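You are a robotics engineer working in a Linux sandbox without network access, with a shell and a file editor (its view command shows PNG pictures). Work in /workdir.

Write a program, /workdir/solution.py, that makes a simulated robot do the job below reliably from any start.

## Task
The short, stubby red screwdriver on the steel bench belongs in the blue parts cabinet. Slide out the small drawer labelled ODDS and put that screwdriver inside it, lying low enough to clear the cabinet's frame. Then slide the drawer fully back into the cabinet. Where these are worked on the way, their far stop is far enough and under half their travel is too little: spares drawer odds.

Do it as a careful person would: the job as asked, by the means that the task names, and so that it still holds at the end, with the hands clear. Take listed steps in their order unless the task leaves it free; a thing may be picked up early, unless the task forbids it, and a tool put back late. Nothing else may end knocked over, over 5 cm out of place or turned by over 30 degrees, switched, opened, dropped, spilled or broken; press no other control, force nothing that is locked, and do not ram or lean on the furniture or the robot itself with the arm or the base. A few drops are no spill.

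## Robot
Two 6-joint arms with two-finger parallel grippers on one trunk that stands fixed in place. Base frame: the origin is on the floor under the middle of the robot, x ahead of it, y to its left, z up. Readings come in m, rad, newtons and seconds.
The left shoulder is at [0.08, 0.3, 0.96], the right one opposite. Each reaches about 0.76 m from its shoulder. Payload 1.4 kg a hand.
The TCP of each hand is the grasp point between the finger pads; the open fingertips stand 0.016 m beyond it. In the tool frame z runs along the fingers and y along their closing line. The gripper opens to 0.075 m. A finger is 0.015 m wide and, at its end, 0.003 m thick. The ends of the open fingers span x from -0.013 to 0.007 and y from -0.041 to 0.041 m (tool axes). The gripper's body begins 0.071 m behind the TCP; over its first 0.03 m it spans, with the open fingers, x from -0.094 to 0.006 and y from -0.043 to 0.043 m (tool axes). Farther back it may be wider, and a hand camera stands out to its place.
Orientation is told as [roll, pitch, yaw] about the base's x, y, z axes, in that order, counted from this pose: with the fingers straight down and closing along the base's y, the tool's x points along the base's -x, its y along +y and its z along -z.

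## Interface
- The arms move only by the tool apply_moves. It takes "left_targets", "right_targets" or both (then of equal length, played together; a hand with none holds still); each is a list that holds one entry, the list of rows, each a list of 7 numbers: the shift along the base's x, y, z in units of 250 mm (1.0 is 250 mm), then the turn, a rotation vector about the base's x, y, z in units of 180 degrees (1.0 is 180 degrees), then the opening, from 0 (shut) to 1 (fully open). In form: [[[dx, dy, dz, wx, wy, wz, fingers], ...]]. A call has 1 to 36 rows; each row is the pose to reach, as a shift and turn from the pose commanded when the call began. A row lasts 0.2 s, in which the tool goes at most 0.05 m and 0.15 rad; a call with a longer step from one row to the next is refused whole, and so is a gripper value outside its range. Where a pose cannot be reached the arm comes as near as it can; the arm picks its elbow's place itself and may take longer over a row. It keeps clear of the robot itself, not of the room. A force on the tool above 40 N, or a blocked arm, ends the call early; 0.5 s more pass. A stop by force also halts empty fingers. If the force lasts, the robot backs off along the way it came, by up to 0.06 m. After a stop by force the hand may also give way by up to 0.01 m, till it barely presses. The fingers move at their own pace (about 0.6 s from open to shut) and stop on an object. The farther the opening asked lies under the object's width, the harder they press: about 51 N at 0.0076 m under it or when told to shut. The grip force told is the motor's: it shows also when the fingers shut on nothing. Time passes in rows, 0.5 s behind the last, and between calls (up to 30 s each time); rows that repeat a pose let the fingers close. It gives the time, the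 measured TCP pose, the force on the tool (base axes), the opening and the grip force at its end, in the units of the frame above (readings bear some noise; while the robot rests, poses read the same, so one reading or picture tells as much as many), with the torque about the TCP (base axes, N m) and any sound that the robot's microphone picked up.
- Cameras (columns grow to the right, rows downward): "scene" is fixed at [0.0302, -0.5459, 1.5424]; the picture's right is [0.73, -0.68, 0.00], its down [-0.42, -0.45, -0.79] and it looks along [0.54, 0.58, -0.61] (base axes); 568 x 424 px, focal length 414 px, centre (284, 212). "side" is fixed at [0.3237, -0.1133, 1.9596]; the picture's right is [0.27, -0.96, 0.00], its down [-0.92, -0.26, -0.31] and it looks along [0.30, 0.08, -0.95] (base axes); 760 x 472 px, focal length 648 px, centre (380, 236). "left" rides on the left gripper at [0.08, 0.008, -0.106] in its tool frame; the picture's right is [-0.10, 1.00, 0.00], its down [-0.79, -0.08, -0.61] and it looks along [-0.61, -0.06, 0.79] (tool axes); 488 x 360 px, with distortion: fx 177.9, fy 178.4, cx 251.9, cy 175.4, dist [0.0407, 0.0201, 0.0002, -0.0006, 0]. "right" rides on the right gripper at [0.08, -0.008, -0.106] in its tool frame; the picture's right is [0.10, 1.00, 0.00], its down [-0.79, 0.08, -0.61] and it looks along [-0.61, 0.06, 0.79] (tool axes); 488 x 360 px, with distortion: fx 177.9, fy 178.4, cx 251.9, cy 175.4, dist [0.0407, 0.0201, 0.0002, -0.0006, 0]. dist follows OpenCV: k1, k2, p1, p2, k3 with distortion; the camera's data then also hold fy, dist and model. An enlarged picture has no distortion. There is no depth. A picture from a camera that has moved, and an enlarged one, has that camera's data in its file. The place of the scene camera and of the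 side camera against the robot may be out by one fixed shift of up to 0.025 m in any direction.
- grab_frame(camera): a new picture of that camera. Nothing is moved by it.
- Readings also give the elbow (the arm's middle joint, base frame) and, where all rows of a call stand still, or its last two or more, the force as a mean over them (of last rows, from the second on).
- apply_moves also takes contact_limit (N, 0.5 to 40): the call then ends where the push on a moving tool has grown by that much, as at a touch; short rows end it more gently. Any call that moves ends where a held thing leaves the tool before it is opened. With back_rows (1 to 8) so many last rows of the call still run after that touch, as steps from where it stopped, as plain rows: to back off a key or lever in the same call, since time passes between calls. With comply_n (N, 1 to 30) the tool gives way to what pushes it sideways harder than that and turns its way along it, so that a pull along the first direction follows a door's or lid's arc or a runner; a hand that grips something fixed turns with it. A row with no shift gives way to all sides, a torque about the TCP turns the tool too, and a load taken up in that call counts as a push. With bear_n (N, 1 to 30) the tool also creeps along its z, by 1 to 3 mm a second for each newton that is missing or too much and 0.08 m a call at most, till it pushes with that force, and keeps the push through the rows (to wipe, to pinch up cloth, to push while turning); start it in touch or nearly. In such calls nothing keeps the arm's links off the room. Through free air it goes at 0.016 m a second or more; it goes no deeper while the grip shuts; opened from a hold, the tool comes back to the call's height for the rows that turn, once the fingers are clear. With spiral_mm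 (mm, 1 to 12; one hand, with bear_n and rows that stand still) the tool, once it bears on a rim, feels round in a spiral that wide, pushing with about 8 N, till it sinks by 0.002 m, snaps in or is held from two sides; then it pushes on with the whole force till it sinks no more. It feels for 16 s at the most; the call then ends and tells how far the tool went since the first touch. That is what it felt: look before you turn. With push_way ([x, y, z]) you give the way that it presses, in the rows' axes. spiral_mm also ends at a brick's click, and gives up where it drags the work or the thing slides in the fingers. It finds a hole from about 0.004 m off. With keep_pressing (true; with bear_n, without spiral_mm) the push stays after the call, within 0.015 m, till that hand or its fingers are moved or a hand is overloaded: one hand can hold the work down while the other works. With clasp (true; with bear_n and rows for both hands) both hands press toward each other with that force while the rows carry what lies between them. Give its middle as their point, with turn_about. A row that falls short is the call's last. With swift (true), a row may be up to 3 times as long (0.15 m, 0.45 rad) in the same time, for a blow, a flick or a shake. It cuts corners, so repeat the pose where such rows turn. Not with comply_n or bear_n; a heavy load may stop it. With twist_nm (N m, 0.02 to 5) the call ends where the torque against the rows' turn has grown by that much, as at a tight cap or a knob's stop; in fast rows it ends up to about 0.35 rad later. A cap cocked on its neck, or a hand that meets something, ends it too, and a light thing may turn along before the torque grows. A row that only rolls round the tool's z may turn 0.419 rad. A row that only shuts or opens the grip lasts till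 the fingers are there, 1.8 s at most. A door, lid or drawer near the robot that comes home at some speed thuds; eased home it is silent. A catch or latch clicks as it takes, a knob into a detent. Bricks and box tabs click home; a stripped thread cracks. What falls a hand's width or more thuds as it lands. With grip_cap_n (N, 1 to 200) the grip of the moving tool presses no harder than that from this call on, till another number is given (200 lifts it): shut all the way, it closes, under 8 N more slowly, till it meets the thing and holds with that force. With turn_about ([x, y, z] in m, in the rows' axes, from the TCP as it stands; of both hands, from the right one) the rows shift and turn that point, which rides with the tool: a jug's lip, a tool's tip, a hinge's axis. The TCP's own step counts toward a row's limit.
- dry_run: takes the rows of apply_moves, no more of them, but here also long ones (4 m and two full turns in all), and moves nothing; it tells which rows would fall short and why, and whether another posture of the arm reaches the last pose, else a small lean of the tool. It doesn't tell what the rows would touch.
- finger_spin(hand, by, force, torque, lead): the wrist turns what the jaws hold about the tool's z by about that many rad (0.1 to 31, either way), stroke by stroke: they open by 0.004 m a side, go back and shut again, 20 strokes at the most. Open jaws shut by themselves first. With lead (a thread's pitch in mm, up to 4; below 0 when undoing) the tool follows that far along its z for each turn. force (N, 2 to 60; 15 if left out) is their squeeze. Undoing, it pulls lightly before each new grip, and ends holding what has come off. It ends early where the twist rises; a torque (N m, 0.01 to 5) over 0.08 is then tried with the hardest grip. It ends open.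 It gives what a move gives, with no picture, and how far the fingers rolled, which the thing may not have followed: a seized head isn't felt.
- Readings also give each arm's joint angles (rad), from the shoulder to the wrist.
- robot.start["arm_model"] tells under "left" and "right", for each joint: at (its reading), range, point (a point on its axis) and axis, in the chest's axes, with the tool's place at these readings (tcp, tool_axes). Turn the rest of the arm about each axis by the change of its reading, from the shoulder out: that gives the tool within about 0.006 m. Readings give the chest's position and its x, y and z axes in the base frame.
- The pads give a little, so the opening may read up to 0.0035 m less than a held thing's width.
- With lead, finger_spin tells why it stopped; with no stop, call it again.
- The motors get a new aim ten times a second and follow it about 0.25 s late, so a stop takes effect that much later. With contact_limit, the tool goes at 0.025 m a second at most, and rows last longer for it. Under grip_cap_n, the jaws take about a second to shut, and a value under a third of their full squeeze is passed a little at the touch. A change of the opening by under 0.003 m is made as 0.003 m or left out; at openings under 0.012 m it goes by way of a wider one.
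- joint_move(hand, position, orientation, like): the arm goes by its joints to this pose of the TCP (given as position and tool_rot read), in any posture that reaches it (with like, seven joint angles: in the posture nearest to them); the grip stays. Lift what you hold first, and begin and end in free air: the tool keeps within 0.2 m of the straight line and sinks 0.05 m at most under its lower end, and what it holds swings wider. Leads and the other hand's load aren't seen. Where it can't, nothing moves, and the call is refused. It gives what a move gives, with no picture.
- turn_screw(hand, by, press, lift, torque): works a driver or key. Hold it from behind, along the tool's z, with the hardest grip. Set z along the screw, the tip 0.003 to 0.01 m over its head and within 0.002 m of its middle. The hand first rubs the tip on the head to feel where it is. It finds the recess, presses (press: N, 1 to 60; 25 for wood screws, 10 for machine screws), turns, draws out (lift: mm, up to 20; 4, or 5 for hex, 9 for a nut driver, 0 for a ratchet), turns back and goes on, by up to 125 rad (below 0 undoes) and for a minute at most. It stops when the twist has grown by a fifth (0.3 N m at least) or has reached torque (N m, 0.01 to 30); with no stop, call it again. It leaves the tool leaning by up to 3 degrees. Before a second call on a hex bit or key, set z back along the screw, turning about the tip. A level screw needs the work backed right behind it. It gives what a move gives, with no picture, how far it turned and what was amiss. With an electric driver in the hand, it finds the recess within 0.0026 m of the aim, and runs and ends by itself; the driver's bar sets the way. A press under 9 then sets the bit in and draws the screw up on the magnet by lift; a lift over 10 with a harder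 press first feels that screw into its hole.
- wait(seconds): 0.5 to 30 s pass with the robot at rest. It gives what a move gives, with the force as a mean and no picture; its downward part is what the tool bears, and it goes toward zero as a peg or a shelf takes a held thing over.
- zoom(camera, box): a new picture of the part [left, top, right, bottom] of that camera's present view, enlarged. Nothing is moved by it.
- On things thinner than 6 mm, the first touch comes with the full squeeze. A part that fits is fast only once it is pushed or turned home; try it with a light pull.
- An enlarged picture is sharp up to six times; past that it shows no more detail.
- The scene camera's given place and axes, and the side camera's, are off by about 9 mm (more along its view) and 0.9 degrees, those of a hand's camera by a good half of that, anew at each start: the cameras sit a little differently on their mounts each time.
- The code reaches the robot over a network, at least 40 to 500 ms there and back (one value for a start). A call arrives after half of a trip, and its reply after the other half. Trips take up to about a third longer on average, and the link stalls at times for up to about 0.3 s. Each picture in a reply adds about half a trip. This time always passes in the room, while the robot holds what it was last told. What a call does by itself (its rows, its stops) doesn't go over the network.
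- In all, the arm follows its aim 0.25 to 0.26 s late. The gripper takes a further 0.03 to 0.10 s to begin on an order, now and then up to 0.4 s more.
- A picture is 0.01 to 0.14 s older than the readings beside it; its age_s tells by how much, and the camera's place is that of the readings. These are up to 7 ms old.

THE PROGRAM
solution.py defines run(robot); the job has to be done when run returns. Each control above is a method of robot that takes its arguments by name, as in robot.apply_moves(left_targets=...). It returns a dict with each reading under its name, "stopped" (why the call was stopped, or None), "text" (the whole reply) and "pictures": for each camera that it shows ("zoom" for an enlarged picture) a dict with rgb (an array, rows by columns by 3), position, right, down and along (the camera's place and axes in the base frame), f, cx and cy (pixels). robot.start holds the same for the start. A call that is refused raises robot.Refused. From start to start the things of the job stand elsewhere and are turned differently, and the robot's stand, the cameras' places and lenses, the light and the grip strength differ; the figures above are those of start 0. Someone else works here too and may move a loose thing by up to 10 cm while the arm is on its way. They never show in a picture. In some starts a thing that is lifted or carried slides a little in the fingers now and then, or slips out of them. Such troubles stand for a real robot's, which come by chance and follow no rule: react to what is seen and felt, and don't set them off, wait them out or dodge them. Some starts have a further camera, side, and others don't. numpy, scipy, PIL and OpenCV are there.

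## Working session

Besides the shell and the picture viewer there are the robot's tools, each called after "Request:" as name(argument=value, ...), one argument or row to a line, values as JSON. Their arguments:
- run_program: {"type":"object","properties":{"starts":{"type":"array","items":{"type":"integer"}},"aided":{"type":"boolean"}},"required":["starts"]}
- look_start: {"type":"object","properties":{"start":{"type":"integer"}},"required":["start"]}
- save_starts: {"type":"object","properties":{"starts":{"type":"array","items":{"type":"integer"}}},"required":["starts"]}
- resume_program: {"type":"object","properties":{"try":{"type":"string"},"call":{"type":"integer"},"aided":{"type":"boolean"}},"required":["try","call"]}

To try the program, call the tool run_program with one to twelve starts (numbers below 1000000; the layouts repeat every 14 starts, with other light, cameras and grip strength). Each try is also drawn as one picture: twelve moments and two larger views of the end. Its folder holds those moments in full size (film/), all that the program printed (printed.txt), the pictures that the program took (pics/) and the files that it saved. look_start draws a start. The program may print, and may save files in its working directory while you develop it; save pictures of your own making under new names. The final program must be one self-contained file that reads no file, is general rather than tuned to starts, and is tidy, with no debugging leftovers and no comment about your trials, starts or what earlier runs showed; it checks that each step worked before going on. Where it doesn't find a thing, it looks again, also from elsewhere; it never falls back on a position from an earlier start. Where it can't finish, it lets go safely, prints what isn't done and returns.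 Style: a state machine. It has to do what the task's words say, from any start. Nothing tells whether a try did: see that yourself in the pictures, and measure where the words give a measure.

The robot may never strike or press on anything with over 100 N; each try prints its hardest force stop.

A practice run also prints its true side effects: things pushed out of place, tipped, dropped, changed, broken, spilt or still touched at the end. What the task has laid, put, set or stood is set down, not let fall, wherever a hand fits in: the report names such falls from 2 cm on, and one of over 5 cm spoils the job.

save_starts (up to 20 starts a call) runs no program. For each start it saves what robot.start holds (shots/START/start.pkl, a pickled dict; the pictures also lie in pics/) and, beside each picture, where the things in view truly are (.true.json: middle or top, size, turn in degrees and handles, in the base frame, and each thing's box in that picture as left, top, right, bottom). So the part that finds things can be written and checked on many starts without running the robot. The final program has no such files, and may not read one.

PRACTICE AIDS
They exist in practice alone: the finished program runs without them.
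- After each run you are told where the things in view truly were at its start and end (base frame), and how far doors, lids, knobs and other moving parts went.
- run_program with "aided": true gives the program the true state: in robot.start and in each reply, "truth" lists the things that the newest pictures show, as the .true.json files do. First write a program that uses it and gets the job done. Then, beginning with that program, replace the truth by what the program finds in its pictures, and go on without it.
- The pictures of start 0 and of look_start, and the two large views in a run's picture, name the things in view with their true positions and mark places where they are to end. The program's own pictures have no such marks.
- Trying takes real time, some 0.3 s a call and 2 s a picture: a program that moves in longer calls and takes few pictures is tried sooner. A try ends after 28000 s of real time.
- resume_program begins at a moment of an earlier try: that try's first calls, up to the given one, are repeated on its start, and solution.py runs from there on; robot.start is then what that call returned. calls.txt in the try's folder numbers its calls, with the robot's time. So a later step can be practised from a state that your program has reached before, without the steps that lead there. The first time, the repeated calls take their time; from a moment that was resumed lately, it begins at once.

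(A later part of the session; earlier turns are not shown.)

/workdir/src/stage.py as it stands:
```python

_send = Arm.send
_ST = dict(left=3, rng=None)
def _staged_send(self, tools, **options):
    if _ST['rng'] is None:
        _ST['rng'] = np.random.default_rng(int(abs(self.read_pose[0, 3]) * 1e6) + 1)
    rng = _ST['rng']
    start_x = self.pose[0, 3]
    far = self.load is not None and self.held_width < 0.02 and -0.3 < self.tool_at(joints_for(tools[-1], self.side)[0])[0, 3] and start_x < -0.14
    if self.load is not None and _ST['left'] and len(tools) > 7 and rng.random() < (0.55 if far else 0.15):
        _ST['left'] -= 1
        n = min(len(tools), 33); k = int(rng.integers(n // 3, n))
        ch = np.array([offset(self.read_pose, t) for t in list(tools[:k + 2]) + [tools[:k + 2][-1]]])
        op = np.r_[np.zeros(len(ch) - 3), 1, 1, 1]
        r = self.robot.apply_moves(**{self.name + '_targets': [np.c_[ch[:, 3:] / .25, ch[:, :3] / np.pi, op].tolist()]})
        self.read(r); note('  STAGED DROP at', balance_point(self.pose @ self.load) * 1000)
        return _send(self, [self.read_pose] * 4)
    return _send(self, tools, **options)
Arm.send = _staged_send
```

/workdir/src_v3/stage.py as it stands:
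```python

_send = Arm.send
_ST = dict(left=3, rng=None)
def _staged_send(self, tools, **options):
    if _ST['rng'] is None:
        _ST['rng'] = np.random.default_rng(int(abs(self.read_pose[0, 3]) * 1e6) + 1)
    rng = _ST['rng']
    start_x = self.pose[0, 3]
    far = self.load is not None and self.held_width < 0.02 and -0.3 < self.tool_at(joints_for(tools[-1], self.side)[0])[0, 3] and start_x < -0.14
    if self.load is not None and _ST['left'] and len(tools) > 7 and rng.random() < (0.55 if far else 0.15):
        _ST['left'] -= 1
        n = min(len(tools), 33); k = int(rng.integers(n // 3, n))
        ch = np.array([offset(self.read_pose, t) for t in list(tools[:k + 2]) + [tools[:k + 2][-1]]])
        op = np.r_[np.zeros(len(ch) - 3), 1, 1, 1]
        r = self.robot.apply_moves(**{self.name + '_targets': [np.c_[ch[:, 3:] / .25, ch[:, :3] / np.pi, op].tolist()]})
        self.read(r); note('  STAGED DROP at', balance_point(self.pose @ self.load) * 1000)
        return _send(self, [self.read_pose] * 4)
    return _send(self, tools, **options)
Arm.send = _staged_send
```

Request:
run_program(
  starts=[200,201,202,203,204,205,206,207,208,209,210,211],
)

```text
start 200: the program ran to its end; ended at 214 s after 135 calls; force stops 0; side effects: none; picture: runs/011_start200/film.png
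truly, at the start (base frame, m): spares drawer odds middle [0.823, 0.018, 0.984], slid to 0.0 (shut 0.0, open 0.125); stubby screwdriver middle [0.635, 0.187, 0.896], turned -17.0 degrees; cross screwdriver middle [0.45, -0.18, 0.895], turned 20.0 degrees; tool drawer middle [0.488, 0.3, 0.758], slid to 0.0 (shut 0.0, open 0.384); parts drawer middle [0.488, -0.24, 0.758], slid to 0.0 (shut 0.0, open 0.384); rinse nozzle middle [0.5, -0.02, 0.89], turned 132.0 degrees; squeegee middle [0.71, -0.29, 0.892], turned -70.0 degrees
truly, at the end (base frame, m): spares drawer odds middle [0.823, 0.018, 0.984], slid to 0.0 (shut 0.0, open 0.125); stubby screwdriver middle [0.846, 0.008, 0.983], turned -28.0 degrees; cross screwdriver middle [0.45, -0.18, 0.895], turned 20.0 degrees; tool drawer middle [0.488, 0.3, 0.758], slid to 0.0 (shut 0.0, open 0.384); parts drawer middle [0.488, -0.24, 0.758], slid to 0.0 (shut 0.0, open 0.384); rinse nozzle middle [0.5, -0.02, 0.89], turned 132.0 degrees
truly, parts that move: spares drawer odds slides from 0 (shut) to 125 (open) mm: 0 at the start, 0 to 125 on the way, 0 at the end; tool drawer slides from 0 (shut) to 384 (open) mm: 0 at the start, 0 to 0 on the way, 0 at the end; parts drawer slides from 0 (shut) to 384 (open) mm: 0 at the start, 0 to 0 on the way, 0 at the end; spares drawer lamps slides from 0 (shut) to 125 (open) mm: 0 at the start, 0 to 0 on the way, 0 at the end; spares drawer tape slides from 0 (shut) to 125 (open) mm: 0 at the start, 0 to 0 on the way, 0 at the end; spares drawer o-rings slides from 0 (shut) to 125 (open) mm: 0 at the start, 0 to 0 on the way, 0 at the end; spares drawer springs slides from 0 (shut) to 125 (open) mm: 0 at the start, 0 to 0 on the way, 0 at the end; spares drawer ties slides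 from 0 (shut) to 125 (open) mm: 0 at the start, 0 to 0 on the way, 0 at the end
Done: the screwdriver lies in the ODDS drawer, and the drawer is shut.

start 201: the program ran to its end; ended at 241 s after 142 calls; force stops 0; side effects: none; picture: runs/011_start201/film.png
truly, at the start (base frame, m): spares drawer odds middle [0.873, -0.133, 0.984], slid to 0.0 (shut 0.0, open 0.125); stubby screwdriver middle [0.479, -0.015, 0.896], turned -99.0 degrees; spares drawer odds top [0.87, -0.132, 0.966], turned -90.0 degrees; cross screwdriver middle [0.5, -0.465, 0.895], turned 20.0 degrees; rinse nozzle middle [0.55, -0.17, 0.89], turned 132.0 degrees; parts drawer middle [0.538, -0.39, 0.758], slid to 0.0 (shut 0.0, open 0.384); tool drawer middle [0.538, 0.15, 0.758], slid to 0.0 (shut 0.0, open 0.384)
truly, at the end (base frame, m): spares drawer odds middle [0.873, -0.133, 0.984], slid to -0.0 (shut 0.0, open 0.125); stubby screwdriver middle [0.883, -0.097, 0.982], turned 12.0 degrees; spares drawer odds top [0.87, -0.132, 0.966], turned -90.0 degrees; cross screwdriver middle [0.5, -0.465, 0.895], turned 20.0 degrees; rinse nozzle middle [0.55, -0.17, 0.89], turned 132.0 degrees; parts drawer middle [0.538, -0.39, 0.758], slid to 0.0 (shut 0.0, open 0.384); tool drawer middle [0.538, 0.15, 0.758], slid to 0.0 (shut 0.0, open 0.384)
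truly, parts that move: spares drawer odds slides from 0 (shut) to 125 (open) mm: 0 at the start, 0 to 125 on the way, -0 at the end; parts drawer slides from 0 (shut) to 384 (open) mm: 0 at the start, 0 to 0 on the way, 0 at the end; tool drawer slides from 0 (shut) to 384 (open) mm: 0 at the start, 0 to 0 on the way, 0 at the end; spares drawer washers slides from 0 (shut) to 125 (open) mm: 0 at the start, 0 to 0 on the way, 0 at the end; spares drawer springs slides from 0 (shut) to 125 (open) mm: 0 at the start, 0 to 0 on the way, 0 at the end; spares drawer pins slides from 0 (shut) to 125 (open) mm: 0 at the start, 0 to 0 on the way, 0 at the end; spares drawer seals slides from 0 (shut) to 125 (open) mm: 0 at the start, 0 to 0 on the way, 0 at the end; spares drawer jets slides from 0 (shut) to 125 (open) mm: -0 at the start, -0 to -0 on the way, -0 at the end
Done: the screwdriver lies in the ODDS drawer, and the drawer is shut.

start 202: the program ran to its end; ended at 208 s after 133 calls; force stops 0; side effects: none; picture: runs/011_start202/film.png
truly, at the start (base frame, m): spares drawer odds middle [0.873, -0.083, 0.984], slid to 0.0 (shut 0.0, open 0.125); stubby screwdriver middle [0.542, 0.077, 0.896], turned -1.0 degrees; cross screwdriver middle [0.55, -0.32, 0.895], turned 20.0 degrees; parts drawer middle [0.538, -0.34, 0.758], slid to 0.0 (shut 0.0, open 0.384); tool drawer middle [0.538, 0.2, 0.758], slid to 0.0 (shut 0.0, open 0.384); rinse nozzle middle [0.55, -0.12, 0.89], turned 132.0 degrees
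truly, at the end (base frame, m): spares drawer odds middle [0.872, -0.083, 0.984], slid to 0.0007 (shut 0.0, open 0.125); stubby screwdriver middle [0.883, -0.046, 0.981], turned 14.0 degrees; cross screwdriver middle [0.55, -0.32, 0.895], turned 20.0 degrees; rinse nozzle middle [0.55, -0.12, 0.89], turned 132.0 degrees; parts drawer middle [0.538, -0.34, 0.758], slid to 0.0 (shut 0.0, open 0.384); tool drawer middle [0.538, 0.2, 0.758], slid to 0.0 (shut 0.0, open 0.384)
truly, parts that move: spares drawer odds slides from 0 (shut) to 125 (open) mm: 0 at the start, 0 to 125 on the way, 0.7 at the end; parts drawer slides from 0 (shut) to 384 (open) mm: 0 at the start, 0 to 0 on the way, 0 at the end; tool drawer slides from 0 (shut) to 384 (open) mm: 0 at the start, 0 to 0 on the way, 0 at the end; spares drawer springs slides from 0 (shut) to 125 (open) mm: 0 at the start, 0 to 0 on the way, 0 at the end; spares drawer ties slides from 0 (shut) to 125 (open) mm: 0 at the start, 0 to 0 on the way, 0 at the end; spares drawer knobs slides from 0 (shut) to 125 (open) mm: 0 at the start, 0 to 0 on the way, 0 at the end; spares drawer washers slides from 0 (shut) to 125 (open) mm: 0 at the start, 0 to 0 on the way, 0 at the end; spares drawer pins slides from 0 (shut) to 125 (open) mm: 0 at the start, 0 to 0 on the way, 0 at the end
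Done: the screwdriver lies in the ODDS drawer, and the drawer is shut.

start 203: the program ran to its end; ended at 166 s after 111 calls; force stops 0; side effects: none; picture: runs/011_start203/film.png
truly, at the start (base frame, m): spares drawer odds middle [0.823, 0.018, 0.984], slid to 0.0 (shut 0.0, open 0.125); stubby screwdriver middle [0.522, 0.203, 0.896], turned 13.0 degrees; cross screwdriver middle [0.45, -0.286, 0.895], turned 20.0 degrees; tool drawer middle [0.488, 0.3, 0.758], slid to 0.0 (shut 0.0, open 0.384); parts drawer middle [0.488, -0.24, 0.758], slid to 0.0 (shut 0.0, open 0.384); rinse nozzle middle [0.5, -0.02, 0.89], turned 132.0 degrees; squeegee middle [0.71, -0.396, 0.892], turned -70.0 degrees
truly, at the end (base frame, m): spares drawer odds middle [0.823, 0.018, 0.984], slid to 0.0001 (shut 0.0, open 0.125); stubby screwdriver middle [0.846, 0.001, 0.983], turned -16.0 degrees; cross screwdriver middle [0.45, -0.286, 0.895], turned 20.0 degrees; tool drawer middle [0.488, 0.3, 0.758], slid to 0.0 (shut 0.0, open 0.384); parts drawer middle [0.488, -0.24, 0.758], slid to 0.0 (shut 0.0, open 0.384); rinse nozzle middle [0.5, -0.02, 0.89], turned 132.0 degrees
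truly, parts that move: spares drawer odds slides from 0 (shut) to 125 (open) mm: 0 at the start, 0 to 125 on the way, 0.1 at the end; tool drawer slides from 0 (shut) to 384 (open) mm: 0 at the start, 0 to 0 on the way, 0 at the end; parts drawer slides from 0 (shut) to 384 (open) mm: 0 at the start, 0 to 0 on the way, 0 at the end; spares drawer lamps slides from 0 (shut) to 125 (open) mm: 0 at the start, 0 to 0 on the way, 0 at the end; spares drawer tape slides from 0 (shut) to 125 (open) mm: 0 at the start, 0 to 0 on the way, 0 at the end; spares drawer springs slides from 0 (shut) to 125 (open) mm: 0 at the start, 0 to 0 on the way, 0 at the end; spares drawer o-rings slides from 0 (shut) to 125 (open) mm: 0 at the start, 0 to 0 on the way, 0 at the end; spares drawer ties slides from 0 (shut) to 125 (open) mm: 0 at the start, 0 to 0 on the way, 0 at the end
Done: the screwdriver lies in the ODDS drawer, and the drawer is shut.

start 204: the program ran to its end; ended at 177 s after 114 calls; force stops 0; side effects: none; picture: runs/011_start204/film.png
truly, at the start (base frame, m): spares drawer odds middle [0.873, -0.133, 0.984], slid to 0.0 (shut 0.0, open 0.125); stubby screwdriver middle [0.468, 0.069, 0.896], turned 79.0 degrees; cross screwdriver middle [0.5, -0.246, 0.895], turned 20.0 degrees; rinse nozzle middle [0.55, -0.17, 0.89], turned 132.0 degrees; parts drawer middle [0.538, -0.39, 0.758], slid to 0.0 (shut 0.0, open 0.384); tool drawer middle [0.538, 0.15, 0.758], slid to 0.0 (shut 0.0, open 0.384)
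truly, at the end (base frame, m): spares drawer odds middle [0.873, -0.133, 0.984], slid to -0.0 (shut 0.0, open 0.125); stubby screwdriver middle [0.889, -0.117, 0.983], turned 19.0 degrees; cross screwdriver middle [0.5, -0.246, 0.895], turned 20.0 degrees; rinse nozzle middle [0.55, -0.17, 0.89], turned 132.0 degrees; parts drawer middle [0.538, -0.39, 0.758], slid to 0.0 (shut 0.0, open 0.384); tool drawer middle [0.538, 0.15, 0.758], slid to 0.0 (shut 0.0, open 0.384)
truly, parts that move: spares drawer odds slides from 0 (shut) to 125 (open) mm: 0 at the start, 0 to 125 on the way, -0 at the end; parts drawer slides from 0 (shut) to 384 (open) mm: 0 at the start, 0 to 0 on the way, 0 at the end; tool drawer slides from 0 (shut) to 384 (open) mm: 0 at the start, 0 to 0 on the way, 0 at the end; spares drawer washers slides from 0 (shut) to 125 (open) mm: 0 at the start, 0 to 0 on the way, 0 at the end; spares drawer springs slides from 0 (shut) to 125 (open) mm: 0 at the start, 0 to 0 on the way, 0 at the end; spares drawer pins slides from 0 (shut) to 125 (open) mm: 0 at the start, 0 to 0 on the way, 0 at the end; spares drawer feet slides from 0 (shut) to 125 (open) mm: 0 at the start, 0 to 0 on the way, 0 at the end; spares drawer ties slides from 0 (shut) to 125 (open) mm: 0 at the start, 0 to 0 on the way, 0 at the end
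Done: the screwdriver lies in the ODDS drawer, and the drawer is shut.

start 205: the program ran to its end; ended at 216 s after 129 calls; force stops 0; side effects: none; picture: runs/011_start205/film.png
truly, at the start (base frame, m): spares drawer odds middle [0.823, 0.018, 0.984], slid to 0.0 (shut 0.0, open 0.125); stubby screwdriver middle [0.543, 0.072, 0.896], turned -151.0 degrees; cross screwdriver middle [0.491, -0.22, 0.895], turned 20.0 degrees; tool drawer middle [0.488, 0.3, 0.758], slid to 0.0 (shut 0.0, open 0.384); parts drawer middle [0.488, -0.24, 0.758], slid to 0.0 (shut 0.0, open 0.384); rinse nozzle middle [0.5, -0.02, 0.89], turned 132.0 degrees
truly, at the end (base frame, m): spares drawer odds middle [0.823, 0.018, 0.984], slid to 0.0001 (shut 0.0, open 0.125); stubby screwdriver middle [0.851, 0.02, 0.981], turned -29.0 degrees; cross screwdriver middle [0.491, -0.22, 0.895], turned 20.0 degrees; tool drawer middle [0.488, 0.3, 0.758], slid to 0.0 (shut 0.0, open 0.384); parts drawer middle [0.488, -0.24, 0.758], slid to 0.0 (shut 0.0, open 0.384); rinse nozzle middle [0.5, -0.02, 0.89], turned 132.0 degrees
truly, parts that move: spares drawer odds slides from 0 (shut) to 125 (open) mm: 0 at the start, 0 to 125 on the way, 0.1 at the end; tool drawer slides from 0 (shut) to 384 (open) mm: 0 at the start, 0 to 0 on the way, 0 at the end; parts drawer slides from 0 (shut) to 384 (open) mm: 0 at the start, 0 to 0 on the way, 0 at the end; spares drawer lamps slides from 0 (shut) to 125 (open) mm: 0 at the start, 0 to 0 on the way, 0 at the end; spares drawer tape slides from 0 (shut) to 125 (open) mm: 0 at the start, 0 to 0 on the way, 0 at the end; spares drawer springs slides from 0 (shut) to 125 (open) mm: 0 at the start, 0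 to 0 on the way, 0 at the end; spares drawer o-rings slides from 0 (shut) to 125 (open) mm: 0 at the start, 0 to 0 on the way, 0 at the end; spares drawer ties slides from 0 (shut) to 125 (open) mm: 0 at the start, 0 to 0 on the way, 0 at the end
Done: the screwdriver lies in the ODDS drawer, and the drawer is shut.

start 206: the program ran to its end; ended at 204 s after 115 calls; force stops 0; side effects: none; picture: runs/011_start206/film.png
truly, at the start (base frame, m): spares drawer odds middle [0.873, -0.133, 0.984], slid to 0.0 (shut 0.0, open 0.125); stubby screwdriver middle [0.496, -0.079, 0.896], turned 24.0 degrees; spares drawer odds top [0.87, -0.132, 0.966], turned -90.0 degrees; cross screwdriver middle [0.5, -0.407, 0.895], turned 20.0 degrees; rinse nozzle middle [0.55, -0.17, 0.89], turned 132.0 degrees; parts drawer middle [0.538, -0.39, 0.758], slid to 0.0 (shut 0.0, open 0.384); tool drawer middle [0.538, 0.15, 0.758], slid to 0.0 (shut 0.0, open 0.384)
truly, at the end (base frame, m): spares drawer odds middle [0.873, -0.133, 0.984], slid to -0.0 (shut 0.0, open 0.125); stubby screwdriver middle [0.895, -0.112, 0.983], turned 21.0 degrees; spares drawer odds top [0.87, -0.132, 0.966], turned -90.0 degrees; cross screwdriver middle [0.5, -0.407, 0.895], turned 20.0 degrees; rinse nozzle middle [0.55, -0.17, 0.89], turned 132.0 degrees; parts drawer middle [0.538, -0.39, 0.758], slid to 0.0 (shut 0.0, open 0.384); tool drawer middle [0.538, 0.15, 0.758], slid to 0.0 (shut 0.0, open 0.384)
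truly, parts that move: spares drawer odds slides from 0 (shut) to 125 (open) mm: 0 at the start, 0 to 125 on the way, -0 at the end; parts drawer slides from 0 (shut) to 384 (open) mm: 0 at the start, 0 to 0 on the way, 0 at the end; tool drawer slides from 0 (shut) to 384 (open) mm: 0 at the start, 0 to 0 on the way, 0 at the end; spares drawer washers slides from 0 (shut) to 125 (open) mm: 0 at the start, 0 to 0 on the way, 0 at the end; spares drawer springs slides from 0 (shut) to 125 (open) mm: 0 at the start, 0 to 0 on the way, 0 at the end; spares drawer pins slides from 0 (shut) to 125 (open) mm: 0 at the start, 0 to 0 on the way, 0 at the end; spares drawer ties slides from 0 (shut) to 125 (open) mm: 0 at the start, 0 to 0 on the way, 0 at the end; spares drawer feet slides from 0 (shut) to 125 (open) mm: 0 at the start, 0 to 0 on the way, 0 at the end
Done: the screwdriver lies in the ODDS drawer, and the drawer is shut.

start 207: the program ran to its end; ended at 170 s after 111 calls; force stops 0; side effects: none; picture: runs/011_start207/film.png
truly, at the start (base frame, m): spares drawer odds middle [0.873, -0.133, 0.984], slid to 0.0 (shut 0.0, open 0.125); stubby screwdriver middle [0.569, -0.022, 0.896], turned 19.0 degrees; spares drawer odds top [0.87, -0.132, 0.966], turned -90.0 degrees; cross screwdriver middle [0.5, -0.32, 0.895], turned 20.0 degrees; rinse nozzle middle [0.55, -0.17, 0.89], turned 132.0 degrees; parts drawer middle [0.538, -0.39, 0.758], slid to 0.0 (shut 0.0, open 0.384); tool drawer middle [0.538, 0.15, 0.758], slid to 0.0 (shut 0.0, open 0.384)
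truly, at the end (base frame, m): spares drawer odds middle [0.873, -0.133, 0.984], slid to 0.0001 (shut 0.0, open 0.125); stubby screwdriver middle [0.889, -0.113, 0.983], turned 16.0 degrees; spares drawer odds top [0.87, -0.132, 0.966], turned -90.0 degrees; cross screwdriver middle [0.5, -0.32, 0.895], turned 20.0 degrees; rinse nozzle middle [0.55, -0.17, 0.89], turned 132.0 degrees; parts drawer middle [0.538, -0.39, 0.758], slid to 0.0 (shut 0.0, open 0.384); tool drawer middle [0.538, 0.15, 0.758], slid to 0.0 (shut 0.0, open 0.384)
truly, parts that move: spares drawer odds slides from 0 (shut) to 125 (open) mm: 0 at the start, 0 to 125 on the way, 0.1 at the end; parts drawer slides from 0 (shut) to 384 (open) mm: 0 at the start, 0 to 0 on the way, 0 at the end; tool drawer slides from 0 (shut) to 384 (open) mm: 0 at the start, 0 to 0 on the way, 0 at the end; spares drawer washers slides from 0 (shut) to 125 (open) mm: 0 at the start, 0 to 0 on the way, 0 at the end; spares drawer springs slides from 0 (shut) to 125 (open) mm: 0 at the start, 0 to 0 on the way, 0 at the end; spares drawer pins slides from 0 (shut) to 125 (open) mm: 0 at the start, 0 to 0 on the way, 0 at the end; spares drawer ties slides from 0 (shut) to 125 (open) mm: 0 at the start, 0 to 0 on the way, 0 at the end; spares drawer seals slides from 0 (shut) to 125 (open) mm: 0 at the start, 0 to 0 on the way, 0 at the end
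Done: the screwdriver lies in the ODDS drawer, and the drawer is shut.

start 208: the program ran to its end; ended at 241 s after 132 calls; force stops 0; side effects: none; picture: runs/011_start208/film.png
truly, at the start (base frame, m): spares drawer odds middle [0.873, -0.133, 0.984], slid to 0.0 (shut 0.0, open 0.125); stubby screwdriver middle [0.493, 0.142, 0.896], turned 177.0 degrees; cross screwdriver middle [0.5, -0.3, 0.895], turned 20.0 degrees; rinse nozzle middle [0.55, -0.17, 0.89], turned 132.0 degrees; parts drawer middle [0.538, -0.39, 0.758], slid to 0.0 (shut 0.0, open 0.384); tool drawer middle [0.538, 0.15, 0.758], slid to 0.0 (shut 0.0, open 0.384)
truly, at the end (base frame, m): spares drawer odds middle [0.873, -0.133, 0.984], slid to 0.0001 (shut 0.0, open 0.125); stubby screwdriver middle [0.887, -0.096, 0.982], turned 15.0 degrees; cross screwdriver middle [0.5, -0.3, 0.895], turned 20.0 degrees; rinse nozzle middle [0.55, -0.17, 0.89], turned 132.0 degrees; parts drawer middle [0.538, -0.39, 0.758], slid to 0.0 (shut 0.0, open 0.384); tool drawer middle [0.538, 0.15, 0.758], slid to 0.0 (shut 0.0, open 0.384)
truly, parts that move: spares drawer odds slides from 0 (shut) to 125 (open) mm: 0 at the start, 0 to 125 on the way, 0.1 at the end; parts drawer slides from 0 (shut) to 384 (open) mm: 0 at the start, 0 to 0 on the way, 0 at the end; tool drawer slides from 0 (shut) to 384 (open) mm: 0 at the start, 0 to 0 on the way, 0 at the end; spares drawer washers slides from 0 (shut) to 125 (open) mm: 0 at the start, 0 to 0 on the way, 0 at the end; spares drawer springs slides from 0 (shut) to 125 (open) mm: 0 at the start, 0 to 0 on the way, 0 at the end; spares drawer feet slides from 0 (shut) to 125 (open) mm: 0 at the start,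 0 to 0 on the way, 0 at the end; spares drawer pins slides from 0 (shut) to 125 (open) mm: 0 at the start, 0 to 0 on the way, 0 at the end; spares drawer knobs slides from 0 (shut) to 125 (open) mm: 0 at the start, 0 to 0 on the way, 0 at the end
Done: the screwdriver lies in the ODDS drawer, and the drawer is shut.

start 209: the program ran to its end; ended at 215 s after 135 calls; force stops 0; side effects: none; picture: runs/011_start209/film.png
truly, at the start (base frame, m): spares drawer odds middle [0.873, -0.133, 0.984], slid to 0.0 (shut 0.0, open 0.125); stubby screwdriver middle [0.632, 0.007, 0.896], turned 29.0 degrees; cross screwdriver middle [0.5, -0.272, 0.895], turned 20.0 degrees; parts drawer middle [0.538, -0.39, 0.758], slid to 0.0 (shut 0.0, open 0.384); rinse nozzle middle [0.55, -0.17, 0.89], turned 132.0 degrees; tool drawer middle [0.538, 0.15, 0.758], slid to 0.0 (shut 0.0, open 0.384)
truly, at the end (base frame, m): spares drawer odds middle [0.873, -0.133, 0.984], slid to -0.0 (shut 0.0, open 0.125); stubby screwdriver middle [0.887, -0.102, 0.983], turned 17.0 degrees; cross screwdriver middle [0.5, -0.272, 0.895], turned 20.0 degrees; rinse nozzle middle [0.55, -0.17, 0.89], turned 132.0 degrees; parts drawer middle [0.538, -0.39, 0.758], slid to 0.0 (shut 0.0, open 0.384); tool drawer middle [0.538, 0.15, 0.758], slid to 0.0 (shut 0.0, open 0.384)
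truly, parts that move: spares drawer odds slides from 0 (shut) to 125 (open) mm: 0 at the start, 0 to 125 on the way, -0 at the end; parts drawer slides from 0 (shut) to 384 (open) mm: 0 at the start, 0 to 0 on the way, 0 at the end; tool drawer slides from 0 (shut) to 384 (open) mm: 0 at the start, 0 to 0 on the way, 0 at the end; spares drawer washers slides from 0 (shut) to 125 (open) mm: 0 at the start, 0 to 0 on the way, 0 at the end; spares drawer springs slides from 0 (shut) to 125 (open) mm: 0 at the start, 0 to 0 on the way, 0 at the end; spares drawer pins slides from 0 (shut) to 125 (open) mm: 0 at the start, 0 to 0 on the way, 0 at the end; spares drawer seals slides from 0 (shut) to 125 (open) mm: 0 at the start, 0 to 0 on the way, 0 at the end; spares drawer jets slides from 0 (shut) to 125 (open) mm: -0 at the start, -0 to -0 on the way, -0 at the end
Done: the screwdriver lies in the ODDS drawer, and the drawer is shut.

start 210: the program ran to its end; ended at 252 s after 134 calls; force stops 0; side effects: none; picture: runs/011_start210/film.png
truly, at the start (base frame, m): spares drawer odds middle [0.823, -0.183, 0.984], slid to 0.0 (shut 0.0, open 0.125); stubby screwdriver middle [0.565, 0.058, 0.896], turned 152.0 degrees; rinse nozzle middle [0.5, -0.22, 0.89], turned 132.0 degrees; cross screwdriver middle [0.526, -0.42, 0.895], turned 20.0 degrees; parts drawer middle [0.488, -0.44, 0.758], slid to 0.0 (shut 0.0, open 0.384); tool drawer middle [0.488, 0.1, 0.758], slid to 0.0 (shut 0.0, open 0.384)
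truly, at the end (base frame, m): spares drawer odds middle [0.823, -0.183, 0.984], slid to -0.0 (shut 0.0, open 0.125); stubby screwdriver middle [0.831, -0.165, 0.983], turned 26.0 degrees; cross screwdriver middle [0.526, -0.42, 0.895], turned 20.0 degrees; rinse nozzle middle [0.5, -0.22, 0.89], turned 132.0 degrees; parts drawer middle [0.488, -0.44, 0.758], slid to 0.0 (shut 0.0, open 0.384)
truly, parts that move: spares drawer odds slides from 0 (shut) to 125 (open) mm: 0 at the start, 0 to 125 on the way, -0 at the end; parts drawer slides from 0 (shut) to 384 (open) mm: 0 at the start, 0 to 0 on the way, 0 at the end; tool drawer slides from 0 (shut) to 384 (open) mm: 0 at the start, 0 to 0 on the way, 0 at the end; spares drawer washers slides from 0 (shut) to 125 (open) mm: 0 at the start, 0 to 0 on the way, 0 at the end; spares drawer feet slides from 0 (shut) to 125 (open) mm: 0 at the start, 0 to 0 on the way, 0 at the end; spares drawer pins slides from 0 (shut) to 125 (open) mm: 0 at the start, 0 to 0 on the way, 0 at the end; spares drawer nuts slides from 0 (shut) to 125 (open) mm: 0 at the start, 0 to 0 on the way, 0 at the end; spares drawer springs slides from 0 (shut) to 125 (open) mm: 0 at the start, 0 to 0 on the way, 0 at the end
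Done: the screwdriver lies in the ODDS drawer, and the drawer is shut.

start 211: the program ran to its end; ended at 193 s after 127 calls; force stops 0; side effects: none; picture: runs/011_start211/film.png
truly, at the start (base frame, m): spares drawer odds middle [0.823, 0.018, 0.984], slid to 0.0 (shut 0.0, open 0.125); stubby screwdriver middle [0.588, 0.057, 0.896], turned -57.0 degrees; cross screwdriver middle [0.45, -0.286, 0.895], turned 20.0 degrees; tool drawer middle [0.488, 0.3, 0.758], slid to 0.0 (shut 0.0, open 0.384); parts drawer middle [0.488, -0.24, 0.758], slid to 0.0 (shut 0.0, open 0.384); rinse nozzle middle [0.5, -0.02, 0.89], turned 132.0 degrees; squeegee middle [0.71, -0.396, 0.892], turned -70.0 degrees
truly, at the end (base frame, m): spares drawer odds middle [0.822, 0.018, 0.984], slid to 0.0004 (shut 0.0, open 0.125); stubby screwdriver middle [0.839, 0.0, 0.983], turned -23.0 degrees; cross screwdriver middle [0.45, -0.286, 0.895], turned 20.0 degrees; tool drawer middle [0.488, 0.3, 0.758], slid to 0.0 (shut 0.0, open 0.384); parts drawer middle [0.488, -0.24, 0.758], slid to 0.0 (shut 0.0, open 0.384); rinse nozzle middle [0.5, -0.02, 0.89], turned 132.0 degrees
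truly, parts that move: spares drawer odds slides from 0 (shut) to 125 (open) mm: 0 at the start, 0 to 125 on the way, 0.4 at the end; tool drawer slides from 0 (shut) to 384 (open) mm: 0 at the start, 0 to 0 on the way, 0 at the end; parts drawer slides from 0 (shut) to 384 (open) mm: 0 at the start, 0 to 0 on the way, 0 at the end; spares drawer lamps slides from 0 (shut) to 125 (open) mm: 0 at the start, 0 to 0 on the way, 0 at the end; spares drawer tape slides from 0 (shut) to 125 (open) mm: 0 at the start, 0 to 0 on the way, 0 at the end; spares drawer springs slides from 0 (shut) to 125 (open) mm: 0 at the start, 0 to 0 on the way, 0 at the end; spares drawer ties slides from 0 (shut) to 125 (open) mm: 0 at the start, 0 to 0 on the way, 0 at the end; spares drawer o-rings slides from 0 (shut) to 125 (open) mm: 0 at the start, 0 to 0 on the way, 0 at the end
Done: the screwdriver lies in the ODDS drawer, and the drawer is shut.
```

```bash
cd /workdir && python3 sm.py 011 | head -150; wc -l src/*.py; cat build.sh
```

```text
011_start200 STOGPCX mnt [0.75 0.8 ] sight [0.63 0.65 0.71] load [0.64 0.53] drop [0.011] gap [0.007] in [0.53] op [1.253e+02 1.000e-01] rt 0.0 Fmax 26 inn 6 grip [0.035, 0.005]
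011_start201 STOGPCX mnt [0.75 0.8 ] sight [0.6  0.68 0.68] load [0.56 0.57] drop [0.014] gap [0.006] in [0.59] op [124.7  -0.3] rt 0.0 Fmax 18 inn 10 grip [0.036, 0.005]
011_start202 STOGPCX mnt [0.75 0.79] sight [0.69 0.72 0.72] load [0.61 0.53] drop [0.014] gap [0.006] in [0.55] op [1.248e+02 1.000e-01] rt 0.0 Fmax 21 inn 5 grip [0.035, 0.005]
011_start203 SOGPCX mnt [0.67 0.85] sight [0.71 0.72 0.74] load [0.62 0.56] drop [0.012] gap [0.007] in [0.56] op [125.3   0.5] rt 0.0 Fmax 21 inn 8 grip [0.005]
011_start204 SOGPCX mnt [0.66 0.78] sight [0.6  0.61 0.62] load [0.64 0.54] drop [0.014] gap [0.009] in [0.58] op [123.9   0. ] rt 0.0 Fmax 17 inn 9 grip [0.005]
011_start205 STOGPCX mnt [0.69 0.74] sight [0.53 0.61 0.64] load [0.68 0.56] drop [0.011] gap [0.006] in [0.49] op [125.4   0. ] rt 0.0 Fmax 18 inn 6 grip [0.035, 0.005]
011_start206 SOGPCX mnt [0.66 0.8 ] sight [0.54 0.71 0.73] load [0.72 0.48] drop [0.012] gap [0.007] in [0.57] op [124.5  -0.6] rt 0.0 Fmax 20 inn 4 grip [0.005]
011_start207 SOGPCX mnt [0.72 0.66] sight [0.7  0.72 0.75] load [0.68 0.57] drop [0.011] gap [0.005] in [0.58] op [124.3  -0.2] rt 0.0 Fmax 25 inn 5 grip [0.005]
011_start208 STOGPCX mnt [0.79 0.62] sight [0.57 0.6  0.63] load [0.71 0.55] drop [0.016] gap [0.009] in [0.52] op [124.5   0. ] rt 0.0 Fmax 20 inn 7 grip [0.035, 0.005]
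011_start209 STOGPCX mnt [0.78 0.76] sight [0.68 0.71 0.71] load [0.7  0.58] drop [0.012] gap [0.009] in [0.39] op [125.2  -0.6] rt 0.0 Fmax 22 inn 8 grip [0.035, 0.005]
011_start210 STOGPCX mnt [0.75 0.77] sight [0.54 0.63 0.68] load [0.72 0.57] drop [0.009] gap [0.007] in [0.54] op [124.8  -0.4] rt 0.0 Fmax 15 inn 8 grip [0.035, 0.005]
011_start211 STOGPCX mnt [0.67 0.77] sight [0.56 0.58 0.63] load [0.67 0.55] drop [0.011] gap [0.007] in [0.56] op [125.2   0.5] rt 0.0 Fmax 24 inn 8 grip [0.035, 0.005]
   28 src/dbg.py
  153 src/p1.py
  269 src/p2.py
  175 src/p3.py
  370 src/p4.py
  162 src/p5.py
  360 src/p6.py
   19 src/stage.py
 1536 total
#!/bin/bash
# build.sh dbg | stage | final
cd /workdir
case $1 in
final) cat src/p?.py | grep -v '#DBG$' > solution.py;;
stage) cat src/p?.py src/dbg.py ${2:-src/stage.py} > solution.py;;
*) cat src/p?.py src/dbg.py > solution.py;;
esac
python3 -m py_compile solution.py && wc -l solution.py
```

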